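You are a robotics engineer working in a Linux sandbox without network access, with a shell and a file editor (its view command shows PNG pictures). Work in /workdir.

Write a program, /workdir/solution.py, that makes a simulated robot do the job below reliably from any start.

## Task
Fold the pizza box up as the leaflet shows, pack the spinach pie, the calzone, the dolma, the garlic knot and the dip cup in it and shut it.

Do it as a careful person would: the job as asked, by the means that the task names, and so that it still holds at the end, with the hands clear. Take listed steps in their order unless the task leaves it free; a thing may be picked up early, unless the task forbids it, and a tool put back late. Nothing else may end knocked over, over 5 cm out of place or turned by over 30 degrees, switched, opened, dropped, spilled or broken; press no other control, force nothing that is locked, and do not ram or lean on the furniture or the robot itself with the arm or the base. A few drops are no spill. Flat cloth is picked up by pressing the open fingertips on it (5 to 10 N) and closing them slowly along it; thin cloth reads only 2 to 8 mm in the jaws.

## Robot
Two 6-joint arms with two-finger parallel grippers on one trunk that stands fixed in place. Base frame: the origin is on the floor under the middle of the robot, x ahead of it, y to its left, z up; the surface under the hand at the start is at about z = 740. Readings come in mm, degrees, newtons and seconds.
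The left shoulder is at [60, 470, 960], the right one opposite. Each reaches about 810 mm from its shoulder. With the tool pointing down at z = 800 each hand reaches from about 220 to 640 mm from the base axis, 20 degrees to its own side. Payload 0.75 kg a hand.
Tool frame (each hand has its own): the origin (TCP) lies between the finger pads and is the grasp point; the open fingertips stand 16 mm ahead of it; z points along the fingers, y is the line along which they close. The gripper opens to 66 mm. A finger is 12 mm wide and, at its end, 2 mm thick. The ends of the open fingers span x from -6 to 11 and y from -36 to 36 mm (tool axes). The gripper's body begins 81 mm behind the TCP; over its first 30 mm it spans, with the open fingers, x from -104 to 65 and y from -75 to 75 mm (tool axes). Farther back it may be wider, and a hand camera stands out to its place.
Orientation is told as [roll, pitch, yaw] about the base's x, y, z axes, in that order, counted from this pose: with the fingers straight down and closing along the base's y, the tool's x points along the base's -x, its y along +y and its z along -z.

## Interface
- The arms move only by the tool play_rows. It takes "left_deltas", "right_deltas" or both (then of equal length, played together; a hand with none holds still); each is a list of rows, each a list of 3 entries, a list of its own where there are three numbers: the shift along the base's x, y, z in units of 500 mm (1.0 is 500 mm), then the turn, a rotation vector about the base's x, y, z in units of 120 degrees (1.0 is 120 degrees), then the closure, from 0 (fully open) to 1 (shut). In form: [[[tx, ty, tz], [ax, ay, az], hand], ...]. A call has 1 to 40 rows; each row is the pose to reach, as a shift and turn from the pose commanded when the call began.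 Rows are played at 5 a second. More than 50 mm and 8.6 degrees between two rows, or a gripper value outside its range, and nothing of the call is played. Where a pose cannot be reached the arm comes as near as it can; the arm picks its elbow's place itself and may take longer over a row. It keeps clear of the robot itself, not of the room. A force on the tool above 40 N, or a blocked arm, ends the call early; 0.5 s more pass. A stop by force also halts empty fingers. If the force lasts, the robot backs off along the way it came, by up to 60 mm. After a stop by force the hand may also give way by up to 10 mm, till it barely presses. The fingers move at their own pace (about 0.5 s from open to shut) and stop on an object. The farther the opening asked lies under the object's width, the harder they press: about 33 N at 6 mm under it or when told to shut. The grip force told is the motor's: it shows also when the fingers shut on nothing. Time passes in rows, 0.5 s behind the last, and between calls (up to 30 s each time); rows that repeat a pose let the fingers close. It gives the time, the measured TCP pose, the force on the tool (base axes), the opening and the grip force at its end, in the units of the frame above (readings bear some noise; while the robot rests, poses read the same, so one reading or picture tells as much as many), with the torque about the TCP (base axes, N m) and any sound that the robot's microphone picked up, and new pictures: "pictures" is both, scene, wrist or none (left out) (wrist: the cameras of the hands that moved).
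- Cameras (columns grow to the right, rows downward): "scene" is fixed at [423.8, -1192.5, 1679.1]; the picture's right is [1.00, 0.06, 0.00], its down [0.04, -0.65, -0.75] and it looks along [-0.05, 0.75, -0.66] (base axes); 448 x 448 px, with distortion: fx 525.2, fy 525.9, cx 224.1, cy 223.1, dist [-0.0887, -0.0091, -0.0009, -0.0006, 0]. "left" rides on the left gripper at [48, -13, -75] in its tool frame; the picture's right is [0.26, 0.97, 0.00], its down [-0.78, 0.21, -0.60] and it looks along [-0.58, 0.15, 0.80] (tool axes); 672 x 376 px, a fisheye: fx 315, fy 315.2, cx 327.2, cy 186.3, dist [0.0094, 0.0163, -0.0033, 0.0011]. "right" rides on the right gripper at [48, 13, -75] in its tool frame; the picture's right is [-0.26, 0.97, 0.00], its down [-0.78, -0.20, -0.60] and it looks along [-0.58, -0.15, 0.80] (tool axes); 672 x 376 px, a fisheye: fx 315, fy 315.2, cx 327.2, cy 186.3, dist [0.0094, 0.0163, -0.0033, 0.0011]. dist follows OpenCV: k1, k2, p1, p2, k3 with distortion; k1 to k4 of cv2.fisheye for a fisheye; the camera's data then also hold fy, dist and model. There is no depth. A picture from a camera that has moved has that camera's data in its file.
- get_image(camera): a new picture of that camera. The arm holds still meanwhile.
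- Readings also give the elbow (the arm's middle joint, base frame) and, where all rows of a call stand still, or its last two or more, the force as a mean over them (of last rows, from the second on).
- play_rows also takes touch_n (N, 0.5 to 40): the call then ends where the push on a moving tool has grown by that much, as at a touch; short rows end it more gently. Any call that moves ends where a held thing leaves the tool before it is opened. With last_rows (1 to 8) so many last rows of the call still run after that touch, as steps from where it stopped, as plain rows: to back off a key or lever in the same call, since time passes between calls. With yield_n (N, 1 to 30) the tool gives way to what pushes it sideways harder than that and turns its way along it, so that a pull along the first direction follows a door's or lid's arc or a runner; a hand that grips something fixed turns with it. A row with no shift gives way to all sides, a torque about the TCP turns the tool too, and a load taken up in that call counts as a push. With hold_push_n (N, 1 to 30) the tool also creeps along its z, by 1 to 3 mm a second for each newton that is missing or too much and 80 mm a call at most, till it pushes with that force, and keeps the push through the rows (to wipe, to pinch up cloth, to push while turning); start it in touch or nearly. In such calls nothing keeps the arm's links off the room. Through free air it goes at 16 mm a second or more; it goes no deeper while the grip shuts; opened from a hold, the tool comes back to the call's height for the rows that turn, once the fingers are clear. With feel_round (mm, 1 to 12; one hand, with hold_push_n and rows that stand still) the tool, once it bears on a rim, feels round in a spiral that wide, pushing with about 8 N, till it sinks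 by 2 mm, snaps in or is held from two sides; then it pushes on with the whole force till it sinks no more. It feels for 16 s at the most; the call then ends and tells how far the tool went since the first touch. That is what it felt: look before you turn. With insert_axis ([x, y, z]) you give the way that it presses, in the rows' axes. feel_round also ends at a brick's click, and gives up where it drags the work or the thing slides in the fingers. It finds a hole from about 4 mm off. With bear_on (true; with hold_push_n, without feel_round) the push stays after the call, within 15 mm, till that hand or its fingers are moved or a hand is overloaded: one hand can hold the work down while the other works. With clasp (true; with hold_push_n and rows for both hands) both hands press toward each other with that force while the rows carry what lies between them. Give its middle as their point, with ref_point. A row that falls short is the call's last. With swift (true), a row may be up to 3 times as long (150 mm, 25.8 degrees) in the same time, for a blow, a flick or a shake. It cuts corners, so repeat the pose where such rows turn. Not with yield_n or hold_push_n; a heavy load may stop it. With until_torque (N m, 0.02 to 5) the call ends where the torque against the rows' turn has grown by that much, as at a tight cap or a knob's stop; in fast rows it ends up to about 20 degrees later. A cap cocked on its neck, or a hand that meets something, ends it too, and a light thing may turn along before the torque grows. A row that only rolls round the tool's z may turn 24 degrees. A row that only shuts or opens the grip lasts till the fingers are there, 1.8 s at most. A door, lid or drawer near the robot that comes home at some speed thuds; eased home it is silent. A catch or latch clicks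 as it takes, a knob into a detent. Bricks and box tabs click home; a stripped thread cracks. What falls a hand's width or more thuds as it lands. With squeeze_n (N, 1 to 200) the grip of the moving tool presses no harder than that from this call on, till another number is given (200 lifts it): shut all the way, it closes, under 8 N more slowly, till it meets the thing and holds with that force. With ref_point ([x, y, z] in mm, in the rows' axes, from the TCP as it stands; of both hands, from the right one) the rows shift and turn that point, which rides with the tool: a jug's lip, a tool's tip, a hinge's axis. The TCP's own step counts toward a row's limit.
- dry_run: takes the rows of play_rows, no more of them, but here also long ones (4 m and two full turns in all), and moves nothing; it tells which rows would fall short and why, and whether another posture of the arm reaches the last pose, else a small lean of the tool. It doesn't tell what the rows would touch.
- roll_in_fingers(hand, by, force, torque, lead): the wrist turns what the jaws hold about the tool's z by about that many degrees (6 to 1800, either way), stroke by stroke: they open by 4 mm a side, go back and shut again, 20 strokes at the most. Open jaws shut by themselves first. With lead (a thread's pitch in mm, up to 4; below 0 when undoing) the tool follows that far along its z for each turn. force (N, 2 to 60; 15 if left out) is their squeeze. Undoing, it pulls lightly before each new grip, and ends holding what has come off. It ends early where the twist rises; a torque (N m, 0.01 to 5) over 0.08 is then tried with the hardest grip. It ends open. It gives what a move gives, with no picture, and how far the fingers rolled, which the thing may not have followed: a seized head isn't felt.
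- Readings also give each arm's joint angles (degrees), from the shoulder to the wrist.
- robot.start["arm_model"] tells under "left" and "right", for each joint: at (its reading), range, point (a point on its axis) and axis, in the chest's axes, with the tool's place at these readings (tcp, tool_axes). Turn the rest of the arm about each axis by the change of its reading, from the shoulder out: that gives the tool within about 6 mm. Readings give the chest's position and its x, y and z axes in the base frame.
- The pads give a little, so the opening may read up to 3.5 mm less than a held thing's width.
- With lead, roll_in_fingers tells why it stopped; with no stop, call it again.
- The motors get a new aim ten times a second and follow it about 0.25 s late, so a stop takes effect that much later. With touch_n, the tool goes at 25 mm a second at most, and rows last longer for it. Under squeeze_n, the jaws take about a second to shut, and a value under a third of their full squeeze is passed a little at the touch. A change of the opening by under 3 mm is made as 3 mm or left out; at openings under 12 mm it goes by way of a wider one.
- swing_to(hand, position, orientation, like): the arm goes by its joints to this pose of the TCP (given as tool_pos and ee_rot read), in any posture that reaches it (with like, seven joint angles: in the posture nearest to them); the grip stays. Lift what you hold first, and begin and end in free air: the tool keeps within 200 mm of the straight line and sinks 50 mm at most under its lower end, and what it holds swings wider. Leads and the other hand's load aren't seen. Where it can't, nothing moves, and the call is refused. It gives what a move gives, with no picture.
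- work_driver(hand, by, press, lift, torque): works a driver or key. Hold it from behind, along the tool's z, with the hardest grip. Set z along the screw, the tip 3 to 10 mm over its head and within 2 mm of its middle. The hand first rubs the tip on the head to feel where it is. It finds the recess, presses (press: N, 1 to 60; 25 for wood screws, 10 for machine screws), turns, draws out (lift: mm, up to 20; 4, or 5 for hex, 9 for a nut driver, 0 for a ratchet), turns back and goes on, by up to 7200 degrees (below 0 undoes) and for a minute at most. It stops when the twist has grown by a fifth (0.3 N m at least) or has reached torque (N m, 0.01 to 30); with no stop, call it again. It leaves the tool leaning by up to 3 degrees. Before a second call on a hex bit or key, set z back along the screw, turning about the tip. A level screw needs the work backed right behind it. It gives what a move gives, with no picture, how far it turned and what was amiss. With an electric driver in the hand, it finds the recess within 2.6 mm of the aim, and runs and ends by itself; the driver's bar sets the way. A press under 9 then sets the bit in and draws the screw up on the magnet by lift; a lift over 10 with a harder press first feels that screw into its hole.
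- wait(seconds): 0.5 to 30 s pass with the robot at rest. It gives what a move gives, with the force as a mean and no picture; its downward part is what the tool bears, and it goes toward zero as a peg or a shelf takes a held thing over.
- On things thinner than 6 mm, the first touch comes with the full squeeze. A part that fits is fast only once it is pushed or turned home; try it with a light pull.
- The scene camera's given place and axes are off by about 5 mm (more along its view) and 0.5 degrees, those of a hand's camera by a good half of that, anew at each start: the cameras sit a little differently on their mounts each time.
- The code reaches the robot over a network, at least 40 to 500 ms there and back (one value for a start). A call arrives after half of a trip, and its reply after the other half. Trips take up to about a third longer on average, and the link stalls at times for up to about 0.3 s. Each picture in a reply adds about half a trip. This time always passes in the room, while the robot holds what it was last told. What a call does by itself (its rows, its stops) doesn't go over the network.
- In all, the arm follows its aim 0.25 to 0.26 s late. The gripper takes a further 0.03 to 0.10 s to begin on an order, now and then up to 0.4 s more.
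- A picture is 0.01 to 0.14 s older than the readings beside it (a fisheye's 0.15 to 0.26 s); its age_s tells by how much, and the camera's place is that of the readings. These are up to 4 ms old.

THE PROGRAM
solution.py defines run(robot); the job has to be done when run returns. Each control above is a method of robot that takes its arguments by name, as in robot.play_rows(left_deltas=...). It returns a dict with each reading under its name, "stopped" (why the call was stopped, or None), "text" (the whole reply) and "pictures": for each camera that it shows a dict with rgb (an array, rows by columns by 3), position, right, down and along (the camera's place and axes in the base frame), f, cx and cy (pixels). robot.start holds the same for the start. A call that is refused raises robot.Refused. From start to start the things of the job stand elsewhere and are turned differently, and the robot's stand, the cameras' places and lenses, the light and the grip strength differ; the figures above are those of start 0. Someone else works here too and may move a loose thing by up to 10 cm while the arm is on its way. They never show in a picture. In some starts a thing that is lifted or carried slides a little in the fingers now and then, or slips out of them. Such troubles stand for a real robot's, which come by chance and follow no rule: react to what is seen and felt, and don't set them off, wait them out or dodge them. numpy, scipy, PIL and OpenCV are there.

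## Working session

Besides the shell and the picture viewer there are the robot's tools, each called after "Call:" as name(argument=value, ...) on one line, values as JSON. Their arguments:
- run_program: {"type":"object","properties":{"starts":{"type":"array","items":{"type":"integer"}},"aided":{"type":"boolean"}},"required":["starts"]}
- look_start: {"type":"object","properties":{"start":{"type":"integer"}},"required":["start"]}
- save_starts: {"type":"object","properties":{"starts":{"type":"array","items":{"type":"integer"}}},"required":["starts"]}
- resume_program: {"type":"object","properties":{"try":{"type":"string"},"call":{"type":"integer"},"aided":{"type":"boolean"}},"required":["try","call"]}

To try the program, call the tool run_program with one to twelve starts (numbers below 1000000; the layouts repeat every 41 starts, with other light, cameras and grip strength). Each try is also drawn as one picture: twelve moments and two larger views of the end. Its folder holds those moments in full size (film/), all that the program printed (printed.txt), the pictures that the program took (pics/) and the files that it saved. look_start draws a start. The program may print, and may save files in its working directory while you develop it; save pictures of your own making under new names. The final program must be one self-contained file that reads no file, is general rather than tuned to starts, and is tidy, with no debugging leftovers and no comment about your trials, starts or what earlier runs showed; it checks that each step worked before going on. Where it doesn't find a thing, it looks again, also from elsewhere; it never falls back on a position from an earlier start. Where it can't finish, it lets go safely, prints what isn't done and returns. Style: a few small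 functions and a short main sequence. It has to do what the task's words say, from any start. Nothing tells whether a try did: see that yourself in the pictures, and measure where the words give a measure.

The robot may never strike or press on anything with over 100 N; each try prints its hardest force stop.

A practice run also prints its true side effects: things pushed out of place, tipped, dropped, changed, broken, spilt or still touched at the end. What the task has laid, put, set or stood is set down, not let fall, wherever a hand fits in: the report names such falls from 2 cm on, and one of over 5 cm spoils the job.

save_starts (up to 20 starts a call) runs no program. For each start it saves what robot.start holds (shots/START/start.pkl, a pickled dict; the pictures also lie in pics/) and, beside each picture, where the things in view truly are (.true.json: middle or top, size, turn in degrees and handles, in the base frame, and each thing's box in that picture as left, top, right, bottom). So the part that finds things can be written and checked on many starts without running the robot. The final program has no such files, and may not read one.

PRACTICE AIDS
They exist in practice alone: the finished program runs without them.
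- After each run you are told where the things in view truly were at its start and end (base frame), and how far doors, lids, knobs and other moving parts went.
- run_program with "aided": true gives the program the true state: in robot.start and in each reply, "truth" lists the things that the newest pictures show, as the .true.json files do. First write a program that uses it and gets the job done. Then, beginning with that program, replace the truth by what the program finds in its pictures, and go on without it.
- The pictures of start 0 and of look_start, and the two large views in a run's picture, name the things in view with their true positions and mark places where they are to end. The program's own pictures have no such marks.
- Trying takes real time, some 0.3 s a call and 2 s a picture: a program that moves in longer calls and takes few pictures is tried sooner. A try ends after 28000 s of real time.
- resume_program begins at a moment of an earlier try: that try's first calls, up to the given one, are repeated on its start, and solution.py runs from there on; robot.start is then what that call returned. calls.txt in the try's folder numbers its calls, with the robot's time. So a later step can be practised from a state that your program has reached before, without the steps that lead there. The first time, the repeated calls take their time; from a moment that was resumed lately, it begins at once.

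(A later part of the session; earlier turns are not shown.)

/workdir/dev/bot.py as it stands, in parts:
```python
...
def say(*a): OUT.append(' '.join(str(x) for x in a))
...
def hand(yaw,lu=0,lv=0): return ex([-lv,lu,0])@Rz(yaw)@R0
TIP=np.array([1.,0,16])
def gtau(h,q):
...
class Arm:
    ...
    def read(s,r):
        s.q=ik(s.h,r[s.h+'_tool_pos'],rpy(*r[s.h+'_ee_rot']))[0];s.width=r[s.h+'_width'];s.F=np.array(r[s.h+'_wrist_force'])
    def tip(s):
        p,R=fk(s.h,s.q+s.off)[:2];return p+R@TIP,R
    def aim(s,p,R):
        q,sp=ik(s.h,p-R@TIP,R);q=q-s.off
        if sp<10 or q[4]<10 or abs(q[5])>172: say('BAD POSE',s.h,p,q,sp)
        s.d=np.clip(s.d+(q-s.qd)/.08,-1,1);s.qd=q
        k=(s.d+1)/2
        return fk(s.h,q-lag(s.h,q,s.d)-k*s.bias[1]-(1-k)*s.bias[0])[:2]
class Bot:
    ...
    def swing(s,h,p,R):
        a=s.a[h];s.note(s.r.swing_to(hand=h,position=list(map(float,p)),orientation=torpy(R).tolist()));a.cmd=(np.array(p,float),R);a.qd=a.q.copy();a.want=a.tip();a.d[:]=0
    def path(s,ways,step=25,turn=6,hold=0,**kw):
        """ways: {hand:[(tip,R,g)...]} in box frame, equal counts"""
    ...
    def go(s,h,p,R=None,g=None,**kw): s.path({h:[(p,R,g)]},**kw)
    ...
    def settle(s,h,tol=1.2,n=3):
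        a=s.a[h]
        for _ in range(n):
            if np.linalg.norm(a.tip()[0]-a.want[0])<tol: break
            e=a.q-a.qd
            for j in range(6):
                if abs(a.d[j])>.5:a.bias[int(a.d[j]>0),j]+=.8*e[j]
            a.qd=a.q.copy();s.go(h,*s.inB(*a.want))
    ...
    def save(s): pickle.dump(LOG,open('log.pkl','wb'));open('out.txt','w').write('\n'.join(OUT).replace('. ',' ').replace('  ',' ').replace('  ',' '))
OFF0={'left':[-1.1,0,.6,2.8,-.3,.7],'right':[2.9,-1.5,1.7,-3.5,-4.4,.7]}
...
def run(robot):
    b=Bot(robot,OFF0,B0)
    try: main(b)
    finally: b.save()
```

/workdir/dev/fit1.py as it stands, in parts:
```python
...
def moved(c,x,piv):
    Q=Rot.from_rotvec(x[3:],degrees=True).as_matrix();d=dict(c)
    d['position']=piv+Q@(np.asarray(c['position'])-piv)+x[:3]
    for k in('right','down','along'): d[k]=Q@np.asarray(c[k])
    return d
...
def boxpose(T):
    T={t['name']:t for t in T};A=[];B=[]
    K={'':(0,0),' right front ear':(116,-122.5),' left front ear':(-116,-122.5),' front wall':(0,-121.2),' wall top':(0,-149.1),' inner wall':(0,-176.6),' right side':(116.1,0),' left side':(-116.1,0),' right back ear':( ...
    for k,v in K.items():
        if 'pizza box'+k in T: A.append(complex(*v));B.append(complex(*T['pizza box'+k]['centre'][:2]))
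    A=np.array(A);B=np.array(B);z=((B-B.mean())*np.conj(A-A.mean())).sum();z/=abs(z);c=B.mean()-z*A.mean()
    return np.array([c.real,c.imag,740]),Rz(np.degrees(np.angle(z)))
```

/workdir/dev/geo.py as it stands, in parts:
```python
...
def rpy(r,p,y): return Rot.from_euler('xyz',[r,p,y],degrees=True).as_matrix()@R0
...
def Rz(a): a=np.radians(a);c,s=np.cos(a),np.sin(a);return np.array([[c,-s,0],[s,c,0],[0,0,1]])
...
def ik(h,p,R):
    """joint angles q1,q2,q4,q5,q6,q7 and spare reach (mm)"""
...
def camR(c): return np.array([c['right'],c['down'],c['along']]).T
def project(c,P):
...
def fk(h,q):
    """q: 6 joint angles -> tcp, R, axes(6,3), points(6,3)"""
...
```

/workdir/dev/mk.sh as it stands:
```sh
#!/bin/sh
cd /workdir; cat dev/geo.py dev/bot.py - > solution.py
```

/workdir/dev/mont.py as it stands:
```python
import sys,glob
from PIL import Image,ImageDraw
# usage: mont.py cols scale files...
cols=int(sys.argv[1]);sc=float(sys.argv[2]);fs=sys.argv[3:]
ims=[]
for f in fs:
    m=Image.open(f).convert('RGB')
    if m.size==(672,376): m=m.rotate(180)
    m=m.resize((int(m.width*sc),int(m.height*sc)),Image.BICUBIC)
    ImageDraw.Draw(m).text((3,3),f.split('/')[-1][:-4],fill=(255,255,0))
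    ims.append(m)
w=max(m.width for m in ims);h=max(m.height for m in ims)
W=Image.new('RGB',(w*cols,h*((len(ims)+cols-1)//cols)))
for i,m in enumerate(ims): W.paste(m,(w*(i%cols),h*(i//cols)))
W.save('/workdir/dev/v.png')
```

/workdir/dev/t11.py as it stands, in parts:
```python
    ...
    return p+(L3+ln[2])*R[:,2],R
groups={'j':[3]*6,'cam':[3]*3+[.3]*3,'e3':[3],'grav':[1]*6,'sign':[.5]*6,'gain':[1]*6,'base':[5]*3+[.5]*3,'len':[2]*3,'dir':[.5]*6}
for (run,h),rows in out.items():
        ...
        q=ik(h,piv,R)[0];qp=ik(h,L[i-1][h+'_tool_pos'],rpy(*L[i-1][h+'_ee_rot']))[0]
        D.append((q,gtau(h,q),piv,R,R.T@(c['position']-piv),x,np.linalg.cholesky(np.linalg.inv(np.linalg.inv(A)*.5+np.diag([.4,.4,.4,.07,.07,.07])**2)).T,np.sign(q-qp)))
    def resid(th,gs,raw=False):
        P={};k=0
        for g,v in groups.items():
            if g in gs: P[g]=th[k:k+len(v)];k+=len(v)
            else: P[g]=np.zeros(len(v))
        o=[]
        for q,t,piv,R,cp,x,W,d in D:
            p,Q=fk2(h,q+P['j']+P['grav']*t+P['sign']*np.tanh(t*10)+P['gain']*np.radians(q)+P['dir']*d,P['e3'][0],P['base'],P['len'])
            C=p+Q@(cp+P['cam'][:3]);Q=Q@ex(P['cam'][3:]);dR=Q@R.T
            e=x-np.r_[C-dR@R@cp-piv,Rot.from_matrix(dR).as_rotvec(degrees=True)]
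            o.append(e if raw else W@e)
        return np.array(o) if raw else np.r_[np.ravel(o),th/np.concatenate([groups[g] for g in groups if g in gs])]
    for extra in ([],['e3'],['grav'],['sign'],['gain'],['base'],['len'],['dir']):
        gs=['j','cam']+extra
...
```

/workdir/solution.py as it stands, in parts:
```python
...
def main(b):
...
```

View /workdir/dev/v.png

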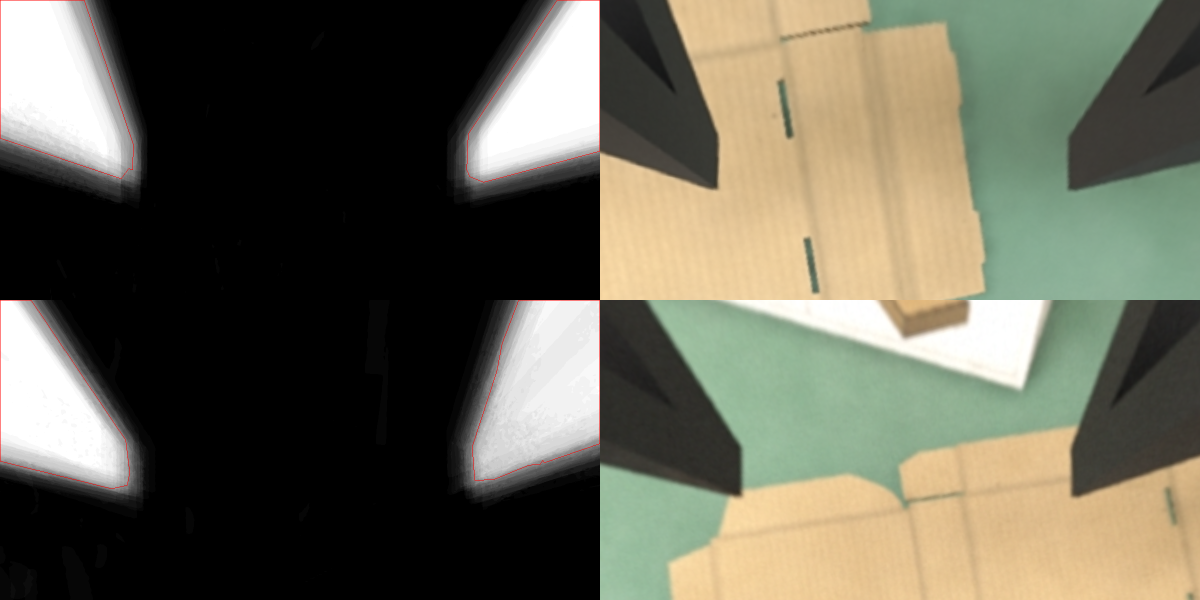

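```bash
cd /workdir/dev; cat >> geo.py <<'E'
def toolcam(c,p,R):
    d=dict(c);d['position']=R.T@(np.array(c['position'])-p)
    for k in('right','down','along'): d[k]=R.T@np.array(c[k])
    return d
def corners(c):
    """c: camera in tool frame. Where the outer corner of each open fingertip shows on the plane z=16"""
    out=[]
    for s in(1,-1):
        xs=np.arange(-8,20,.1);ys=s*np.arange(22,48,.1)
        uv=project(c,np.stack(np.broadcast_arrays(xs[:,None],ys[None,:],16.),-1)).astype('f4')
        v=cv2.remap(c['rgb'].max(2).astype('f4'),uv[...,0],uv[...,1],cv2.INTER_LINEAR)
        dark=np.percentile(v,5);light=np.percentile(v,60)
        n,lab,stats,_=cv2.connectedComponentsWithStats((v<(dark+light)/2).astype('u1'))
        i,j=np.nonzero(lab==1+stats[1:,4].argmax())
        k=np.argsort(i-j)[-30:].astype(int)
        out.append([xs[i[k]].mean(),ys[j[k]].mean(),16])
    return np.array(out)
E
cat > t13.py <<'E'
from geo import *
for h in('left','right'):
    C=[];P=[]
    for s in range(40):
        st=pickle.load(open(f'../shots/{s}/start.pkl','rb'))
        c=toolcam(st['pictures'][h],np.array(st[h+'_tool_pos']),rpy(*st[h+'_ee_rot']))
        C.append(corners(c)[:,:2].ravel());P.append(c['position'])
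    C=np.array(C);P=np.array(P);print(h,np.median(C,0),C.mean(0),C.std(0),P.mean(0),P.std(0));print(C[0],C[17]);print(np.sort(C[:,0]-C[:,2]).round(1))
    print(np.corrcoef(P[:,0],C[:,0])[0,1],np.corrcoef(P[:,1],C[:,1]+C[:,3])[0,1])
for run in('010_start0','010_start17'):
    L=pickle.load(open(f'../runs/{run}/log.pkl','rb'))
    for h in('left','right'):
        C=np.array([corners(toolcam(r['pictures'][h],np.array(r[h+'_tool_pos']),rpy(*r[h+'_ee_rot'])))[:,:2].ravel() for r in L if h in r['pictures']])
        print(run,h,np.median(C,0),np.percentile(C,75,0)-np.percentile(C,25,0))
E
python3 t13.py
```

```text
left [  6.94  33.31   7.29 -33.32] [  7.22  33.29   7.54 -33.84] [1.97 2.03 2.03 2.15] [ 48.12 -12.81 -75.85] [0.5  0.55 0.22]
[  7.63  33.87   7.44 -36.77] [  6.68  36.03   6.9  -31.48]
[-7.1 -0.6 -0.6 -0.5 -0.5 -0.5 -0.5 -0.5 -0.4 -0.4 -0.4 -0.4 -0.3 -0.3 -0.3 -0.3 -0.2 -0.2 -0.2 -0.2 -0.2 -0.1 -0.1 -0.1 -0.1 -0.1 -0.1 -0.1 -0.   0.   0.   0.1  0.1  0.1  0.2  0.2  0.3  0.4  0.4
  0.5]
0.2763732575204958 0.341448762160884
right [  8.45  33.03   8.55 -33.88] [  8.49  33.09   8.43 -34.01] [1.94 1.92 1.91 2.32] [ 48.18  12.6  -74.78] [0.66 0.56 0.19]
[  8.93  34.58   8.73 -32.17] [  8.52  30.97   8.26 -36.74]
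[-0.4 -0.4 -0.3 -0.3 -0.2 -0.2 -0.2 -0.1 -0.1 -0.1 -0.1 -0.1 -0.1 -0.  -0.  -0.   0.   0.   0.1  0.1  0.1  0.2  0.2  0.2  0.2  0.2  0.2  0.2  0.2  0.2  0.2  0.3  0.3  0.3  0.3  0.3  0.3  0.3  0.3
  0.4]
0.10233844547047326 0.31863592653297124
010_start0 left [  7.59  34.94   7.37 -35.61] [0.65 1.5  0.76 1.38]
010_start0 right [  9.29  35.37   9.37 -31.28] [0.55 0.95 0.57 1.08]
010_start17 left [  6.87  36.78   7.26 -30.53] [0.77 0.67 0.89 0.76]
010_start17 right [  9.38  31.3    9.06 -36.56] [0.48 0.59 0.48 0.5 ]
```

```bash
cd /workdir/dev; python3 - <<'E'
from geo import *
for run in('010_start0','010_start17'):
  L=pickle.load(open(f'../runs/{run}/log.pkl','rb'))
  st=pickle.load(open(f'../shots/{run[9:]}/start.pkl','rb'))
  for h in('left',):
    c0=None
    for r in [st]+L[:10]:
        if h in r['pictures']:
            c=toolcam(r['pictures'][h],np.array(r[h+'_tool_pos']),rpy(*r[h+'_ee_rot']))
            if c0 is None:c0=c
            print(c['position'],Rot.from_matrix(camR(c)@camR(c0).T).as_rotvec(degrees=True),corners(dict(c0,rgb=c['rgb']))[:,:2].ravel(),r['pictures'][h].get('age_s'))
print({k:v for k,v in r['pictures'][h].items() if k!='rgb'},r['left_tool_pos'],r['left_ee_rot'])
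print(r['text'][:1200])
E
```

```text
[ 47.78 -13.63 -76.09] [-0. -0.  0.] [  7.63  33.87   7.44 -36.77] 0.182
[ 48.26 -11.55 -75.76] [-0.    0.    0.01] [  7.61  33.97  17.46 -26.74] 0.192
[ 47.73 -11.87 -75.75] [-0.07  0.07  0.  ] [  7.6   33.97   7.44 -36.75] 0.185
[ 48.75 -11.73 -75.34] [-0.01 -0.04  0.02] [  7.62  33.95   7.5  -36.78] 0.201
[ 47.34 -12.11 -75.93] [-0.01  0.05  0.01] [  7.63  33.87   7.45 -36.84] 0.193
[ 47.91 -11.73 -75.7 ] [-0.02  0.04 -0.01] [  7.58  33.95   7.48 -36.78] 0.209
[ 47.07 -13.35 -75.49] [-0.08 -0.02 -0.01] [  7.6   33.9    7.48 -36.87] 0.192
[ 47.39 -12.57 -76.05] [-0.05  0.02  0.  ] [  7.64  33.89   7.47 -36.76] 0.184
[ 47.3  -13.67 -75.53] [ 0.01  0.04 -0.02] [  7.65  33.9    7.49 -36.88] 0.21
[ 47.81 -13.32 -75.94] [-0. -0.  0.] [  6.68  36.03   6.9  -31.48] 0.228
[ 48.75 -11.88 -75.48] [ 0.13 -0.    0.06] [  6.64  36.11  17.34 -26.71] 0.24
[ 48.23 -12.16 -75.69] [ 0.07 -0.05  0.01] [  6.62  36.1    6.99 -31.41] 0.248
[ 48.81 -12.01 -75.63] [0.1  0.07 0.01] [  6.63  36.08   6.97 -31.5 ] 0.257
[ 48.92 -12.26 -75.69] [0.14 0.03 0.04] [  6.63  36.11   7.03 -31.4 ] 0.242
[ 48.01 -12.01 -75.94] [ 0.1   0.05 -0.04] [  6.64  36.09   6.98 -31.4 ] 0.241
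[ 48.17 -11.87 -75.67] [0.06 0.04 0.06] [  6.64  36.12   6.99 -31.41] 0.249
[ 48.12 -11.75 -75.59] [0.09 0.06 0.03] [  6.61  36.09   7.   -31.42] 0.258
[ 47.38 -12.8  -75.76] [ 0.04  0.01 -0.05] [  6.67  36.1    6.93 -31.5 ] 0.244
{'position': array([317. , 217.7, 895.1]), 'right': array([ 0.64,  0.59, -0.49]), 'down': array([ 0.74, -0.3 ,  0.6 ]), 'along': array([ 0.21, -0.75, -0.63]), 'f': 315.0, 'cx': 327.2, 'cy': 186.3, 'fy': 315.2, 'dist': array([ 0.01,  0.02, -0.  ,  0.  ]), 'model': 'fisheye', 'age_s': 0.244} [331.4, 151.9, 835.0] [-27.6, -13.4, -57.0]
time: 25.6
left_tool_pos: [331.4, 151.9, 835.0]
left_ee_rot: [-27.6, -13.4, -57.0]
left_wrist_force: [1.5, -0.6, 1.9]
left_mean force: [0.81, -0.52, 2.06]
left_wrist_torque: [0.05, 0.07, -0.12]
left_width: 65.9
left_gripper_force: 0.2
left_joint angles: [35.5, 24.5, 0.0, 107.5, 39.0, 53.7, -50.1]
left_elbow: [206.1, 365.9, 1207.9]
right_tool_pos: [328.0, -400.5, 944.6]
right_ee_rot: [0.0, 1.0, 19.9]
right_wrist_force: [1.1, 0.6, -0.9]
right_mean force: [1.65, 0.42, -0.36]
right_wrist_torque: [-0.08, 0.04, -0.01]
right_width: 65.9
right_gripper_force: 0.1
right_joint angles: [14.6, -10.1, 0.0, 123.9, -0.1, 67.2, -5.3]
right_elbow: [66.0, -468.1, 1266.0]
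left joints allow a turn about the tool's z of: [120.0, -220.0]
chest position: [-0.2, 0.1, 959.9]
chest axes: [[1.0, 0.0, 0.0], [0.0, 1.0, 0.0], [0.0, 0.0, 1.0]]
```

```bash
cd /workdir/dev; for mode in 0 1 2; do python3 - <<E
s=open('t11.py').read()
s=s.replace("([],['e3'],['grav'],['sign'],['gain'],['base'],['len'],['dir'])","(['base','grav'],)").replace("[5]*3+[.5]*3","[10]*3+[.01]*3")
if $mode>0: s=s.replace("C=p+Q@(cp+P['cam'][:3])","C=p+Q@(np.mean([d[4] for d in D],0)+P['cam'][:3])")
if $mode>1: s=s.replace("D.append((q,","D.append((np.delete(r[h+'_joint angles'],2),")
exec(s)
E
done
```

```text
start0 left ['base', 'grav'] [-1.1  0.1 -0.6  2.6 -0.2  0.7 -1.9  1.7  4.2 -0.1 -0.  -0.   0.  -0.1  0.5  0.  -0.3  0.   0.3 -0.6  1.3  0.  -0.   0. ] rms [0.9 1.4 1.  0.2 0.3 0.2] chi 1.25
start0 right ['base', 'grav'] [  1.3  -1.7   0.7  -4.   -4.   -0.6   1.   -1.   -1.5   0.1  -0.2   0.    0.    0.1   0.1   0.3   0.    0.  -10.4   8.9  -4.6  -0.   -0.    0. ] rms [0.6 2.1 0.4 0.2 0.2 0.2] chi 1.34
start17 left ['base', 'grav'] [-1.5 -0.9 -0.   4.3  0.2 -1.2  0.4 -2.2 -1.7 -0.   0.1  0.   0.   0.   0.3  0.3 -0.1  0.   0.9 -1.7 -5.1  0.  -0.   0. ] rms [1.1 0.8 1.3 0.1 0.3 0.2] chi 1.25
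start17 right ['base', 'grav'] [-0.2  0.5 -0.9  0.5  0.1 -1.2 -0.5  2.8 -1.3 -0.1  0.  -0.   0.  -0.   0.1 -0.2 -0.1  0.  -1.4  0.6 -1.5 -0.  -0.  -0. ] rms [1.1 1.1 0.7 0.1 0.2 0.2] chi 1.47
start0 left ['base', 'grav'] [-1.1  0.  -0.5  2.6 -0.2  0.7 -1.4  1.7  5.4 -0.1 -0.  -0.   0.  -0.1  0.5  0.  -0.4  0.   0.9 -1.3  2.4  0.  -0.   0. ] rms [0.9 1.4 0.9 0.2 0.3 0.2] chi 1.25
start0 right ['base', 'grav'] [  1.3  -1.7   0.7  -4.   -4.   -0.6   0.4  -0.8  -1.2   0.1  -0.2   0.    0.    0.1   0.1   0.3  -0.    0.  -10.4   8.2  -4.5  -0.   -0.    0. ] rms [0.5 2.2 0.4 0.2 0.2 0.2] chi 1.36
start17 left ['base', 'grav'] [-1.5 -0.9 -0.1  4.3  0.2 -1.3  0.8 -2.4 -0.9 -0.   0.1  0.   0.   0.   0.3  0.3 -0.2  0.   1.7 -2.1 -4.2  0.  -0.   0. ] rms [1.1 0.8 1.3 0.1 0.3 0.2] chi 1.26
start17 right ['base', 'grav'] [-0.2  0.6 -1.   0.5  0.1 -1.2 -0.9  3.  -1.2 -0.1  0.  -0.   0.  -0.   0.1 -0.2 -0.1  0.  -1.2 -0.1 -1.5 -0.  -0.  -0. ] rms [1.1 1.1 0.6 0.1 0.2 0.2] chi 1.48
start0 left ['base', 'grav'] [-1.1  0.  -0.4  2.7 -0.1  0.7 -1.6  1.8  5.5 -0.1 -0.1 -0.   0.  -0.1  0.4  0.1 -0.7  0.   0.9 -1.2  2.4  0.  -0.   0. ] rms [1.1 1.5 1.1 0.2 0.3 0.2] chi 1.42
start0 right ['base', 'grav'] [  1.3  -2.    0.9  -4.   -4.   -0.5   0.4  -1.   -1.    0.1  -0.3   0.    0.    0.1   0.1   0.4  -0.    0.  -10.3   8.4  -4.9  -0.   -0.    0. ] rms [0.5 1.9 0.6 0.2 0.2 0.2] chi 1.46
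start17 left ['base', 'grav'] [-1.5 -0.8  0.   4.3  0.2 -1.2  0.8 -2.2 -0.4 -0.   0.   0.   0.   0.   0.3  0.4 -0.1  0.   1.4 -2.3 -3.6  0.  -0.   0. ] rms [1.1 0.8 1.3 0.1 0.3 0.2] chi 1.36
start17 right ['base', 'grav'] [-0.2  0.3 -0.7  0.5  0.1 -1.2 -1.1  3.1 -0.9 -0.1 -0.  -0.   0.  -0.   0.1 -0.1 -0.1  0.  -1.   0.6 -1.6 -0.  -0.  -0. ] rms [1.3 1.1 0.8 0.1 0.2 0.2] chi 1.6
```

```bash
cd /workdir/dev; cat > t14.py <<'E'
from fit1 import *
from scipy.optimize import least_squares
import sys
def gtau(h,q):
    p,R,ax,pt=fk(h,q)
    ms=[(pt[1]+pt[2])/2,(pt[2]+pt[3])/2,pt[3]+100*R[:,2]];m=[.8,.7,.9]
    return np.array([sum(mm*np.cross((c_-pt[j])/1000,[0,0,-9.81])@ax[j] for k,(c_,mm) in enumerate(zip(ms,m)) if k>=[0,0,1,2,2,2][j]) for j in range(6)])
def ex(v): return Rot.from_rotvec(v,degrees=True).as_matrix()
out=pickle.load(open('cal.pkl','rb'))
PR=np.array([3]*6+[7]*3+[.001,.3,.5,.5,.5,.001]+[4]*3+[.3]*3)
for (run,h),rows in out.items():
    L=pickle.load(open(f'../runs/{run}/log.pkl','rb'));D=[];TC=[]
    for i,x,n,res,A,seg in rows:
        r=L[i];c=r['pictures'][h];piv=np.array(r[h+'_tool_pos']);R=rpy(*r[h+'_ee_rot']);TC.append(toolcam(c,piv,R))
        if n<85 or np.median(abs(res))>.6: continue
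        q=ik(h,piv,R)[0]
        D.append((q,gtau(h,q),piv,R,R.T@(c['position']-piv),x,np.linalg.cholesky(np.linalg.inv(np.linalg.inv(A)*.5+np.diag([.5,.5,.5,.07,.07,.07])**2)).T))
    c0=dict(TC[0],position=np.mean([c['position'] for c in TC],0))
    uv=project(c0,np.median([corners(dict(c0,rgb=c['rgb'])) for c in TC],0))
    def resid(th,raw=False):
        o=[]
        for q,t,piv,R,cp,x,W in D:
            p,Q=fk(h,q+th[:6]+th[9:15]*t)[:2]
            C=p+th[6:9]+Q@(c0['position']+th[15:18]);Q=Q@ex(th[18:]);dR=Q@R.T
            e=x-np.r_[C-dR@R@cp-piv,Rot.from_matrix(dR).as_rotvec(degrees=True)]
            o.append(e if raw else W@e)
        tip=(project(moved(c0,th[15:],c0['position']),[[7.9,33.6,16],[7.9,-33.6,16]])-uv).ravel()
        return (np.array(o),tip) if raw else np.r_[np.ravel(o),th/PR,tip/.3]
    s=least_squares(resid,np.zeros(21),diff_step=1e-4,method='lm');e,tip=resid(s.x,True)
    print(run[4:],h,s.x.round(2).tolist(),'rms',e.std(0).round(1),tip,'chi',np.sqrt((s.fun**2).mean()).round(2))
E
python3 t14.py
```

```text
start0 left [-1.02, -0.15, -0.35, 2.6, -0.11, 0.92, 1.88, -0.94, 0.87, 0.0, -0.04, 0.4, -0.08, -0.31, 0.0, -1.54, 1.16, 4.27, -0.08, -0.03, 0.05] rms [1.  1.4 1.  0.2 0.3 0.2] [-0.17  0.06 -0.21 -0.02] chi 1.23
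start0 right [1.32, -1.59, 0.84, -3.95, -3.91, -0.53, -11.96, 6.64, -4.04, 0.0, 0.13, -0.05, 0.22, -0.02, 0.0, -0.63, -1.9, -0.81, 0.09, -0.19, -0.05] rms [0.9 2.3 0.5 0.2 0.2 0.2] [-0.36  0.29  0.06  0.18] chi 1.42
start17 left [-1.44, -0.81, -0.13, 4.23, 0.19, -1.46, 2.27, -1.42, -3.15, 0.0, -0.0, 0.29, 0.3, -0.08, 0.0, 0.62, -2.96, 0.02, -0.03, 0.09, -0.27] rms [1.1 0.9 1.3 0.1 0.4 0.2] [-0.07 -0.17 -0.15 -0.01] chi 1.22
start17 right [-0.21, 0.7, -0.99, 0.48, 0.06, -1.41, -2.11, -0.75, 0.58, 0.0, -0.03, 0.12, -0.1, 0.09, 0.0, -1.56, 2.53, 0.61, -0.14, 0.03, 0.15] rms [1.3 1.2 0.6 0.1 0.2 0.2] [-0.45  0.3   0.11 -0.02] chi 1.45
```

```bash
cd /workdir/dev; python3 - <<'E'
s=open('bot.py').read()
s=s.replace("TIP=np.array([1.,0,16])","""TIP=np.array([2.5,0,16])
def at(p,R,side,w=66):
    "pose that puts the lowest inner corner of one finger (the one toward `side`, a direction) at p"
    k=np.sign(R[:,1]@side);x=np.clip(-R[2,0]*100,-6,6)
    return np.asarray(p,float)-R@[x,k*w/2,0]
U=np.array([1.,0,0]);V=np.array([0,1.,0]);Z=np.array([0,0,1.])
def cs(a): return np.cos(np.radians(a)),np.sin(np.radians(a))""")
s=s.replace("p,R=fk(s.h,s.q+s.off)[:2];return p+R@TIP,R","p,R=fk(s.h,s.q+s.off[:6]+s.off[9:15]*gtau(s.h,s.q))[:2];return p+R@TIP+s.off[6:9],R")
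s=s.replace("q,sp=ik(s.h,p-R@TIP,R);q=q-s.off","q,sp=ik(s.h,p-R@TIP-s.off[6:9],R);q=q-s.off[:6];q=q-s.off[9:15]*gtau(s.h,q)")
s=s[:s.index('OFF0=')]+"""OFF0={'left':[-1.02,-0.15,-0.35,2.6,-0.11,0.92,1.88,-0.94,0.87,0.0,-0.04,0.4,-0.08,-0.31,0.0],'right':[1.32,-1.59,0.84,-3.95,-3.91,-0.53,-11.96,6.64,-4.04,0.0,0.13,-0.05,0.22,-0.02,0.0]}
B0=(np.array([398.2,-18,740.]),Rz(-7.4))
def run(robot):
    b=Bot(robot,OFF0,B0)
    try: main(b)
    finally: b.save()
"""
open('bot.py','w').write(s)
from fit1 import *
L=pickle.load(open('../runs/010_start0/log.pkl','rb'));T={t['name']:t for r in L for t in r['truth']};c,R=boxpose(T.values());print(c,np.degrees(np.arctan2(R[1,0],R[0,0])))
for t in T.values():
    if 'now' in t or t['name']=='pizza box': print(t)
E
```

```text
[397.98 -18.07 740.  ] 172.5537926899893
{'name': 'pizza box', 'centre': [398.0, -18.0, 741.0], 'size': [183.0, 193.0, 3.0], 'yaw': 173.0, 'tilt': 0, 'foot_top_z': [740.0, 743.0]}
{'name': 'pizza box inner wall', 'centre': [421.0, 157.0, 741.0], 'handles': [[423.0, 173.0, 741.0]], 'moves': 'turns', 'axis': [0.99, -0.13, 0.0], 'pivot': [418.0, 133.0, 741.0], 'now': 0.0, 'shut_open': [90.0, 0.0]}
{'name': 'pizza box right back ear', 'centre': [267.0, -123.0, 741.0], 'handles': [[269.0, -144.0, 741.0]], 'moves': 'turns', 'axis': [-0.99, 0.13, 0.0], 'pivot': [270.0, -95.0, 741.0], 'now': 0.0, 'shut_open': [90.0, 0.0]}
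{'name': 'pizza box back wall', 'centre': [382.0, -138.0, 741.0], 'moves': 'turns', 'axis': [-0.99, 0.13, 0.0], 'pivot': [386.0, -114.0, 741.0], 'now': -0.0, 'shut_open': [90.0, 0.0]}
{'name': 'pizza box right front ear', 'centre': [299.0, 118.0, 741.0], 'handles': [[306.0, 140.0, 741.0]], 'moves': 'turns', 'axis': [0.99, -0.13, 0.0], 'pivot': [294.0, 89.0, 741.0], 'now': -0.0, 'shut_open': [90.0, 0.0]}
{'name': 'pizza box wall top', 'centre': [417.0, 130.0, 741.0], 'moves': 'turns', 'axis': [0.99, -0.13, 0.0], 'pivot': [417.0, 126.0, 741.0], 'now': -0.0, 'shut_open': [90.0, 0.0]}
{'name': 'pizza box right lid wing', 'centre': [262.0, -243.0, 741.0], 'handles': [[246.0, -252.0, 741.0]], 'moves': 'turns', 'axis': [0.13, 0.99, 0.0], 'pivot': [281.0, -242.0, 741.0], 'now': 0.0, 'shut_open': [90.0, 0.0]}
{'name': 'pizza box lid', 'centre': [367.0, -253.0, 741.0], 'moves': 'turns', 'axis': [-0.99, 0.13, 0.0], 'pivot': [379.0, -163.0, 741.0], 'now': 0.0, 'shut_open': [90.0, 0.0]}
{'name': 'pizza box right side', 'centre': [283.0, -3.0, 741.0], 'moves': 'turns', 'axis': [0.13, 0.99, 0.0], 'pivot': [307.0, -6.0, 741.0], 'now': 0.0, 'shut_open': [90.0, 0.0]}
{'name': 'pizza box front wall', 'centre': [414.0, 102.0, 741.0], 'moves': 'turns', 'axis': [0.99, -0.13, 0.0], 'pivot': [411.0, 78.0, 741.0], 'now': -0.0, 'shut_open': [90.0, 0.0]}
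{'name': 'pizza box lid flap', 'centre': [353.0, -364.0, 741.0], 'handles': [[351.0, -377.0, 741.0]], 'moves': 'turns', 'axis': [-0.99, 0.13, 0.0], 'pivot': [356.0, -344.0, 741.0], 'now': 0.0, 'shut_open': [90.0, 0.0]}
{'name': 'pizza box left lid wing', 'centre': [472.0, -270.0, 741.0], 'handles': [[484.0, -283.0, 741.0]], 'moves': 'turns', 'axis': [-0.13, -0.99, 0.0], 'pivot': [454.0, -265.0, 741.0], 'now': 0.0, 'shut_open': [90.0, 0.0]}
{'name': 'pizza box left front ear', 'centre': [529.0, 88.0, 741.0], 'handles': [[522.0, 112.0, 741.0]], 'moves': 'turns', 'axis': [0.99, -0.13, 0.0], 'pivot': [526.0, 59.0, 741.0], 'now': -0.0, 'shut_open': [90.0, 0.0]}
{'name': 'pizza box left side', 'centre': [513.0, -33.0, 741.0], 'moves': 'turns', 'axis': [-0.13, -0.99, 0.0], 'pivot': [489.0, -30.0, 741.0], 'now': 0.0, 'shut_open': [90.0, 0.0]}
{'name': 'pizza box left back ear', 'centre': [497.0, -153.0, 741.0], 'handles': [[485.0, -172.0, 741.0]], 'moves': 'turns', 'axis': [-0.99, 0.13, 0.0], 'pivot': [502.0, -126.0, 741.0], 'now': 0.0, 'shut_open': [90.0, 0.0]}
```

```bash
cd /workdir; sed -i 's/B0=(np.array(\[398.2,-18,740.\]),Rz(-7.4))/B0=(np.array([398,-18.1,740.]),Rz(-7.45))/' dev/bot.py; dev/mk.sh <<'E'
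def main(b):
    b.swing('left',[400,250,900],rpy(0,0,20));b.swing('right',[350,-250,900],rpy(0,0,60))
    RR=hand(90,-0,-8);RL=hand(90,8,25)
    b.path({'right':[([10,-55,40],RR,0)],'left':[(at([147,60,40],RL,U),RL,0)]})
    b.go('right',[10,-55,10]);b.settle('right')
    for z in(4,0,-6): b.go('right',[10,-55,z],step=4,hold=2)
    b.go('left',at([147,60,8],RL,U));b.settle('left')
    b.go('left',at([147,60,-1],RL,U),step=4,hold=2,pictures='both')
    b.go('left',at([141,60,-1],RL,U),step=3,hold=2)
    b.go('left',at([135,60,-1],RL,U),step=3,hold=2,pictures='both')
    for a in(10,20,35,50,70,90):
        c,s=cs(a);b.go('left',at([91.5+43*c,60,1.5+43*s],RL,U),step=4,hold=2,pictures='scene')
    b.go('left',at([120,60,43],RL,U),step=6,hold=2,pictures='both')
E
```

```text
(no output)
```

Call:
run_program(starts=[0], aided=true)

```text
start 0: the program crashed; ended at 19 s after 14 calls; force stops 0; side effects: side box is still touched; picture: runs/011_start0/film.png
truly, at the start (base frame, mm): pizza box middle [398.0, -18.0, 741.0], turned 173.0 degrees; spinach pie middle [447.0, 289.0, 751.0], turned -113.0 degrees; pizza box inside top [398.0, -20.0, 743.0], turned 173.0 degrees; calzone middle [420.0, 380.0, 751.0], turned -29.0 degrees; dolma middle [316.0, -420.0, 750.0], turned 179.0 degrees; garlic knot middle [314.0, -585.0, 751.0], turned -111.0 degrees; dip cup middle [571.0, 173.0, 752.0], turned -172.0 degrees; pizza box right front ear middle [299.0, 118.0, 741.0], turned to -0.0 degrees (shut 90.0, open 0.0); pizza box front wall middle [414.0, 102.0, 741.0], turned to -0.0 degrees (shut 90.0, open 0.0); pizza box wall top middle [417.0, 130.0, 741.0], turned to -0.0 degrees (shut 90.0, open 0.0); pizza box inner wall middle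 [421.0, 157.0, 741.0], turned to 0.0 degrees (shut 90.0, open 0.0); pizza box right side middle [283.0, -3.0, 741.0], turned to 0.0 degrees (shut 90.0, open 0.0); pizza box left front ear middle [529.0, 88.0, 741.0], turned to -0.0 degrees (shut 90.0, open 0.0); pizza box left side middle [513.0, -33.0, 741.0], turned to 0.0 degrees (shut 90.0, open 0.0); pizza box right back ear middle [267.0, -123.0, 741.0], turned to 0.0 degrees (shut 90.0, open 0.0); pizza box back wall middle [382.0, -138.0, 741.0], turned to -0.0 degrees (shut 90.0, open 0.0)
truly, at the end (base frame, mm): pizza box middle [399.0, -16.0, 741.0], turned 173.0 degrees; spinach pie middle [447.0, 289.0, 751.0], turned -113.0 degrees; pizza box inside top [399.0, -18.0, 743.0], turned 173.0 degrees; calzone middle [420.0, 380.0, 751.0], turned -29.0 degrees; dolma middle [316.0, -420.0, 750.0], turned 179.0 degrees; garlic knot middle [314.0, -585.0, 751.0], turned -111.0 degrees; dip cup middle [571.0, 173.0, 752.0], turned -172.0 degrees; pizza box left front ear middle [530.0, 90.0, 742.0], turned to -0.0 degrees (shut 90.0, open 0.0); pizza box back wall middle [384.0, -137.0, 741.0], turned to 0.1 degrees (shut 90.0, open 0.0); pizza box left side middle [515.0, -31.0, 741.0], turned to 0.0 degrees (shut 90.0, open 0.0); pizza box front wall middle [415.0, 104.0, 742.0], turned to 0.1 degrees (shut 90.0, open 0.0); pizza box wall top middle [419.0, 132.0, 742.0], turned to -0.0 degrees (shut 90.0, open 0.0); pizza box left back ear middle [499.0, -151.0, 741.0], turned to 0.0 degrees (shut 90.0, open 0.0); pizza box inner wall middle [422.0, 159.0, 742.0], turned to -0.0 degrees (shut 90.0, open 0.0); pizza box right side middle [284.0, -1.0, 741.0], turned to 0.0 degrees (shut 90.0, open 0.0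); pizza box right back ear middle [269.0, -121.0, 741.0], turned to 0.0 degrees (shut 90.0, open 0.0)
truly, parts that move: pizza box right front ear turns from 90 (shut) to 0 (open) degrees: -0 at the start, -0 to -0 on the way, -0 at the end; pizza box front wall turns from 90 (shut) to 0 (open) degrees: -0 at the start, -0 to 0.1 on the way, 0.1 at the end; pizza box wall top turns from 90 (shut) to 0 (open) degrees: -0 at the start, -0 to -0 on the way, -0 at the end; pizza box inner wall turns from 90 (shut) to 0 (open) degrees: 0 at the start, 0 to 0 on the way, -0 at the end; pizza box right side turns from 90 (shut) to 0 (open) degrees: 0 at the start, 0 to 0 on the way, 0 at the end; pizza box left front ear turns from 90 (shut) to 0 (open) degrees: -0 at the start, -0 to -0 on the way, -0 at the end; pizza box left side turns from 90 (shut) to 0 (open) degrees: 0 at the start, 0 to 0 on the way, 0 at the end; pizza box right back ear turns from 90 (shut) to 0 (open) degrees: 0 at the start, 0 to 0 on the way, 0 at the end
Traceback (most recent call last):
  File "solution.py", line 183, in run
    try: main(b)
         ~~~~^^^
  File "solution.py", line 191, in main
    b.go('left',at([147,60,8],RL,U));b.settle('left')
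                                     ~~~~~~~~^^^^^^^^
  File "solution.py", line 173, in settle
    a.qd=a.q.copy();s.go(h,*s.inB(*a.want))
                    ~~~~^^^^^^^^^^^^^^^^^^^
  File "solution.py", line 164, in go
    def go(s,h,p,R=None,g=None,**kw): s.path({h:[(p,R,g)]},**kw)
                                      ~~~~~~^^^^^^^^^^^^^^^^^^^^
  File "solution.py", line 153, in path
    s.note(s.r.play_rows(**k))
           ~~~~~~~~~~~~~^^^^^
Refused: row 1 steps farther than a row can; nothing moved
```

```bash
cd /workdir; cat runs/$(ls runs | tail -1)/out.txt
```

```text
BAD POSE left [507.29 42.93 794.73] [ 36.33 67.7 27.86 21.81 81.58 108.2 ] 7.26900373653632
BAD POSE left [518.73 22.13 786.98] [ 36.78 77.59 10.08 23.18 87.03 117.07] -7.705152256950555
3 r want [ 10 -55 40.] got [ 9.3 -54.3 40.4] [-0.1 -0 0.1] F [-4 -5 1.] w 66.0 
3 l want [114.5 55.5 47 ] got [104.4 60.5 44.9] [ 0 -0.3 0.3] F [0 1 1.] w 66.0 
4 r want [ 10 -55 10.] got [ 9.2 -54 9.3] [-0.2 -0 0.2] F [1 1 2.] w 66.0 
5 r want [ 10 -55 10.] got [ 8.2 -56 7.2] [-0.3 0.2 0.2] F [ 5 5 -3.] w 66.0 
6 r want [ 10 -55 10.] got [ 10.9 -54.1 11.3] [ 0.3 -0 -0 ] F [ 0 1 -3.] w 66.0 
7 r want [ 10 -55 10.] got [ 11.5 -54.4 11.9] [ 0.1 -0.2 -0.1] F [-0 0 -0.] w 66.0 
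8 r want [ 10 -55 4.] got [ 11 -55.7 4.1] [-0.1 -0.1 -0.1] F [-2 -2 1.] w 66.0 
9 r want [ 10 -55 0.] got [ 11 -55.7 2.3] [-0 -0.1 0 ] F [-2 -4 7.] w 66.0 
10 r want [ 10 -55 -6.] got [ 11.6 -54.8 2.3] [ 0.3 -0.2 0 ] F [-5 -7 15.] w 66.0 
BAD POSE left [518.73 22.13 770.98] [ 36.78 79.08 10.08 23.23 85.69 116.42] -7.4310157262561916
BAD POSE left [518.73 22.13 754.98] [ 36.78 80.58 10.08 23.29 84.34 115.76] -7.574232534234056
11 l want [114.5 55.5 15 ] got [103.9 60.1 44.8] [ 0 -0.1 0.4] F [-4 3 0.] w 66.0 
BAD POSE left [518.73 22.13 754.98] [ 36.78 80.58 10.08 23.29 84.34 115.76] -7.574232534234056
12 l want [114.5 55.5 15 ] got [106.2 61.1 8 ] [-0.3 -1.9 1.1] F [12 -8 -4.] w 66.0 
BAD POSE left [518.73 22.13 754.98] [ 36.78 80.58 10.08 23.29 84.34 115.76] -7.574232534234056
13 l want [114.5 55.5 15 ] got [87.5 74.1 15.6] [ 0.4 -1.1 1 ] F [12 -7 -4.] w 66.0 
BAD POSE left [518.73 22.13 754.98] [ 36.78 80.58 10.08 23.29 84.34 115.76] -7.574232534234056
```

```bash
cd /workdir; python3 - <<'E'
s=open('dev/bot.py').read()
s=s.replace("if sp<10 or q[4]<10 or abs(q[5])>172: say('BAD POSE',s.h,p,q,sp)","if sp<8 or q[4]<10 or abs(q[5])>172: say('BAD POSE',s.h,p,q,sp);raise SystemExit")
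s=s.replace("    try: main(b)\n","    try: main(b)\n    except SystemExit: pass\n")
open('dev/bot.py','w').write(s)
E
dev/mk.sh <<'E'
def main(b):
    b.swing('left',[330,400,950],rpy(0,0,-20));b.swing('right',[380,-250,900],rpy(0,0,60))
    R=hand(90,2.5,-8);v=-50
    b.go('right',at([79,v,40],R,-U),R,0)
    b.go('right',at([79,v,10],R,-U),step=10,hold=1)
    b.go('right',at([79,v,-6],R,-U),step=4,hold=2,pictures='both')
    b.go('right',at([79,v,-6],R,-U),R,1,hold=8,squeeze_n=6,pictures='both')
    for f in(-3,-8,-14,-20,-28,-36):
        R=hand(90,f,-8);w=b.a['right'].width
        b.go('right',at([81,v,-6],R,-U,w),R,1,turn=2,hold=2,pictures='both')
    b.go('right',at([81,v,-6],R,-U,w),R,0,hold=4,pictures='both')
    b.go('right',[60,v,120],pictures='both')
E
```

```text
(no output)
```

Call:
run_program(starts=[0], aided=true)

```text
start 0: the program ran to its end; ended at 36 s after 14 calls; force stops 0; side effects: none; picture: runs/012_start0/film.png
truly, at the start (base frame, mm): pizza box middle [398.0, -18.0, 741.0], turned 173.0 degrees; spinach pie middle [447.0, 289.0, 751.0], turned -113.0 degrees; pizza box inside top [398.0, -20.0, 743.0], turned 173.0 degrees; calzone middle [420.0, 380.0, 751.0], turned -29.0 degrees; dolma middle [316.0, -420.0, 750.0], turned 179.0 degrees; garlic knot middle [314.0, -585.0, 751.0], turned -111.0 degrees; dip cup middle [571.0, 173.0, 752.0], turned -172.0 degrees; pizza box right front ear middle [299.0, 118.0, 741.0], turned to -0.0 degrees (shut 90.0, open 0.0); pizza box front wall middle [414.0, 102.0, 741.0], turned to -0.0 degrees (shut 90.0, open 0.0); pizza box wall top middle [417.0, 130.0, 741.0], turned to -0.0 degrees (shut 90.0, open 0.0); pizza box inner wall middle [421.0, 157.0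, 741.0], turned to 0.0 degrees (shut 90.0, open 0.0); pizza box right side middle [283.0, -3.0, 741.0], turned to 0.0 degrees (shut 90.0, open 0.0); pizza box left front ear middle [529.0, 88.0, 741.0], turned to -0.0 degrees (shut 90.0, open 0.0); pizza box left side middle [513.0, -33.0, 741.0], turned to 0.0 degrees (shut 90.0, open 0.0); pizza box right back ear middle [267.0, -123.0, 741.0], turned to 0.0 degrees (shut 90.0, open 0.0); pizza box back wall middle [382.0, -138.0, 741.0], turned to -0.0 degrees (shut 90.0, open 0.0)
truly, at the end (base frame, mm): pizza box middle [355.0, -7.0, 742.0], turned 170.0 degrees; spinach pie middle [447.0, 289.0, 751.0], turned -113.0 degrees; pizza box inside top [355.0, -9.0, 743.0], turned 170.0 degrees; calzone middle [420.0, 380.0, 751.0], turned -29.0 degrees; dolma middle [316.0, -420.0, 750.0], turned 179.0 degrees; garlic knot middle [314.0, -585.0, 751.0], turned -111.0 degrees; dip cup middle [571.0, 173.0, 752.0], turned -172.0 degrees; pizza box left side middle [470.0, -26.0, 742.0], turned to 0.1 degrees (shut 90.0, open 0.0); pizza box left back ear middle [449.0, -145.0, 742.0], turned to -0.0 degrees (shut 90.0, open 0.0); pizza box back wall middle [335.0, -126.0, 742.0], turned to -0.1 degrees (shut 90.0, open 0.0); pizza box left front ear middle [490.0, 95.0, 742.0], turned to 0.0 degrees (shut 90.0, open 0.0); pizza box left lid wing middle [420.0, -262.0, 742.0], turned to 0.0 degrees (shut 90.0, open 0.0); pizza box front wall middle [375.0, 113.0, 742.0], turned to 0.6 degrees (shut 90.0, open 0.0); pizza box lid middle [316.0, -241.0, 741.0], turned to 0.1 degrees (shut 90.0, open 0.0); pizza box right side middle [241.0, 13.0, 742.0], turned to 0.1 degrees (shut 90.0, open 0.0); pizza box wall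 top middle [380.0, 140.0, 742.0], turned to 0.6 degrees (shut 90.0, open 0.0)
truly, parts that move: pizza box right front ear turns from 90 (shut) to 0 (open) degrees: -0 at the start, -0 to -0 on the way, -0 at the end; pizza box front wall turns from 90 (shut) to 0 (open) degrees: -0 at the start, -0 to 0.6 on the way, 0.6 at the end; pizza box wall top turns from 90 (shut) to 0 (open) degrees: -0 at the start, -0 to 0.6 on the way, 0.6 at the end; pizza box inner wall turns from 90 (shut) to 0 (open) degrees: 0 at the start, 0 to 0 on the way, 0 at the end; pizza box right side turns from 90 (shut) to 0 (open) degrees: 0 at the start, 0 to 0.1 on the way, 0.1 at the end; pizza box left front ear turns from 90 (shut) to 0 (open) degrees: -0 at the start, -0 to 0.5 on the way, 0 at the end; pizza box left side turns from 90 (shut) to 0 (open) degrees: 0 at the start, 0 to 0.8 on the way, 0.1 at the end; pizza box right back ear turns from 90 (shut) to 0 (open) degrees: 0 at the start, 0 to 0 on the way, 0 at the end
```

```bash
cd /workdir; cat runs/$(ls runs | tail -1)/out.txt
```

```text
3 r want [112 -44 39.4] got [112.8 -45.6 40.7] [ 0.1 -0.3 -0.2] F [-8 -8 1.] w 66.0 
4 r want [112 -44 9.4] got [110.4 -46 7.9] [-0.3 0.5 -0 ] F [-4 -4 2.] w 66.0 
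5 r want [112 -44 -6.6] got [111.5 -45.2 -0.3] [-0.3 0.5 -1 ] F [-15 -15 14.] w 64.6 
  ([398.0, -18.0, 741.0], 173.0, 0) {'ls': 0, 'lbe': 0, 'bw': 0, 'lfe': 0, 'llw': 0, 'fw': 0, 'lid': 0, 'wt': 0, 'rs': 0}
6 r want [112 -44 -6.6] got [114.4 -43.6 -0.4] [ 0.5 -0.1 -0.7] F [ 1 -1 11.] w 58.4 
  ([400.0, -17.0, 741.0], 173.0, 0) {'ls': 0, 'lbe': 0, 'bw': 0, 'lfe': 0, 'llw': 0, 'fw': 0, 'lid': 0, 'wt': 0, 'rs': 0}
7 r want [110.1 -44.2 -3.6] got [111.3 -43.7 2.3] [ 0.3 -0.3 -0.1] F [ 4 5 -2.] w 41.6 
  ([402.0, -17.0, 741.0], 173.0, 0) {'ls': 1, 'lbe': 0, 'bw': 0, 'lfe': 0, 'llw': 0, 'fw': 0, 'lid': 0, 'wt': 0, 'rs': 0}
8 r want [101.5 -44.3 -2.3] got [104 -44.3 2.6] [ 0.4 -0.6 -0.1] F [ 4 4 -2.] w 6.0 
  ([404.0, -17.0, 741.0], 173.0, 0) {'ls': 1, 'lbe': 0, 'bw': 0, 'lfe': 0, 'llw': 0, 'fw': 0, 'lid': 0, 'rs': 0, 'wt': 0}
9 r want [ 83.8 -44.1 -4.4] got [ 88.6 -44.2 1.8] [ 0.6 -0.5 -0.2] F [ 7 7 -0.] w 0.0 
  ([392.0, -14.0, 741.0], 173.0, 0) {'ls': 1, 'lbe': 0, 'bw': 0, 'lfe': 0, 'fw': 0, 'llw': 0, 'lid': 0, 'rs': 0, 'wt': 0}
10 r want [ 80.9 -44.1 -5.2] got [ 88 -44.2 2.2] [ 0.5 -0.6 0 ] F [ 5 6 -0.] w 0.0 
  ([392.0, -14.0, 741.0], 173.0, 0) {'ls': 1, 'lbe': 0, 'bw': 0, 'lfe': 0, 'fw': 0, 'llw': 0, 'lid': 0, 'rs': 0, 'wt': 0}
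11 r want [ 80.8 -44.1 -5.2] got [ 87.6 -44.1 2.5] [ 0.3 -0.7 0 ] F [6 6 0.] w 0.0 
  ([392.0, -14.0, 741.0], 173.0, 0) {'ls': 1, 'lbe': 0, 'bw': 0, 'lfe': 0, 'fw': 0, 'llw': 0, 'lid': 0, 'rs': 0, 'rbe': 0}
12 r want [ 80.7 -44.1 -5.2] got [ 83.9 -42.3 2.3] [ 0.2 -0.6 0 ] F [1 1 7.] w 0.0 
  ([389.0, -14.0, 741.0], 173.0, 0) {'ls': 1, 'lbe': 0, 'bw': 0, 'lfe': 0, 'fw': 0, 'llw': 0, 'rs': 0, 'lid': 0, 'rbe': 0}
13 r want [ 80.7 -44.1 -5.2] got [104.9 -46.1 22.3] [ 1.5 -2.6 -0.8] F [ 6 1 20.] w 63.2 
  ([385.0, -14.0, 741.0], 173.0, 0) {'ls': 0, 'lbe': 0, 'bw': 0, 'lfe': 0, 'llw': 0, 'fw': 1, 'lid': 0, 'wt': 0, 'rs': 0}
14 r want [ 60 -50 120.] got [ 61.1 -48 119.2] [-0 -0 -0.2] F [ 1 1 -3.] w 65.8 
  ([355.0, -7.0, 742.0], 170.0, 0) {'ls': 0, 'lbe': 0, 'bw': 0, 'lfe': 0, 'llw': 0, 'fw': 1, 'lid': 0, 'rs': 0, 'wt': 1}
```

```bash
cd /workdir; ls runs/012_start0/pics/*.png runs/012_start0/film | tr '\n' ' '; python3 dev/mont.py 2 1 runs/012_start0/pics/00[5678]_right.png
```

```text
runs/012_start0/pics/000_left.png runs/012_start0/pics/000_right.png runs/012_start0/pics/000_scene.png runs/012_start0/pics/006_right.png runs/012_start0/pics/006_scene.png runs/012_start0/pics/007_right.png runs/012_start0/pics/007_scene.png runs/012_start0/pics/008_right.png runs/012_start0/pics/008_scene.png runs/012_start0/pics/009_right.png runs/012_start0/pics/009_scene.png runs/012_start0/pics/010_right.png runs/012_start0/pics/010_scene.png runs/012_start0/pics/011_right.png runs/012_start0/pics/011_scene.png runs/012_start0/pics/012_right.png runs/012_start0/pics/012_scene.png runs/012_start0/pics/013_right.png runs/012_start0/pics/013_scene.png runs/012_start0/pics/014_right.png runs/012_start0/pics/014_scene.png runs/012_start0/pics/015_right.png runs/012_start0/pics/015_scene.png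  runs/012_start0/film: 00_0s.png 01_7s.png 02_10s.png 03_18s.png 04_20s.png 05_22s.png 06_27s.png 07_29s.png 08_31s.png 09_34s.png 10_36s.png 11_36s.png 
```

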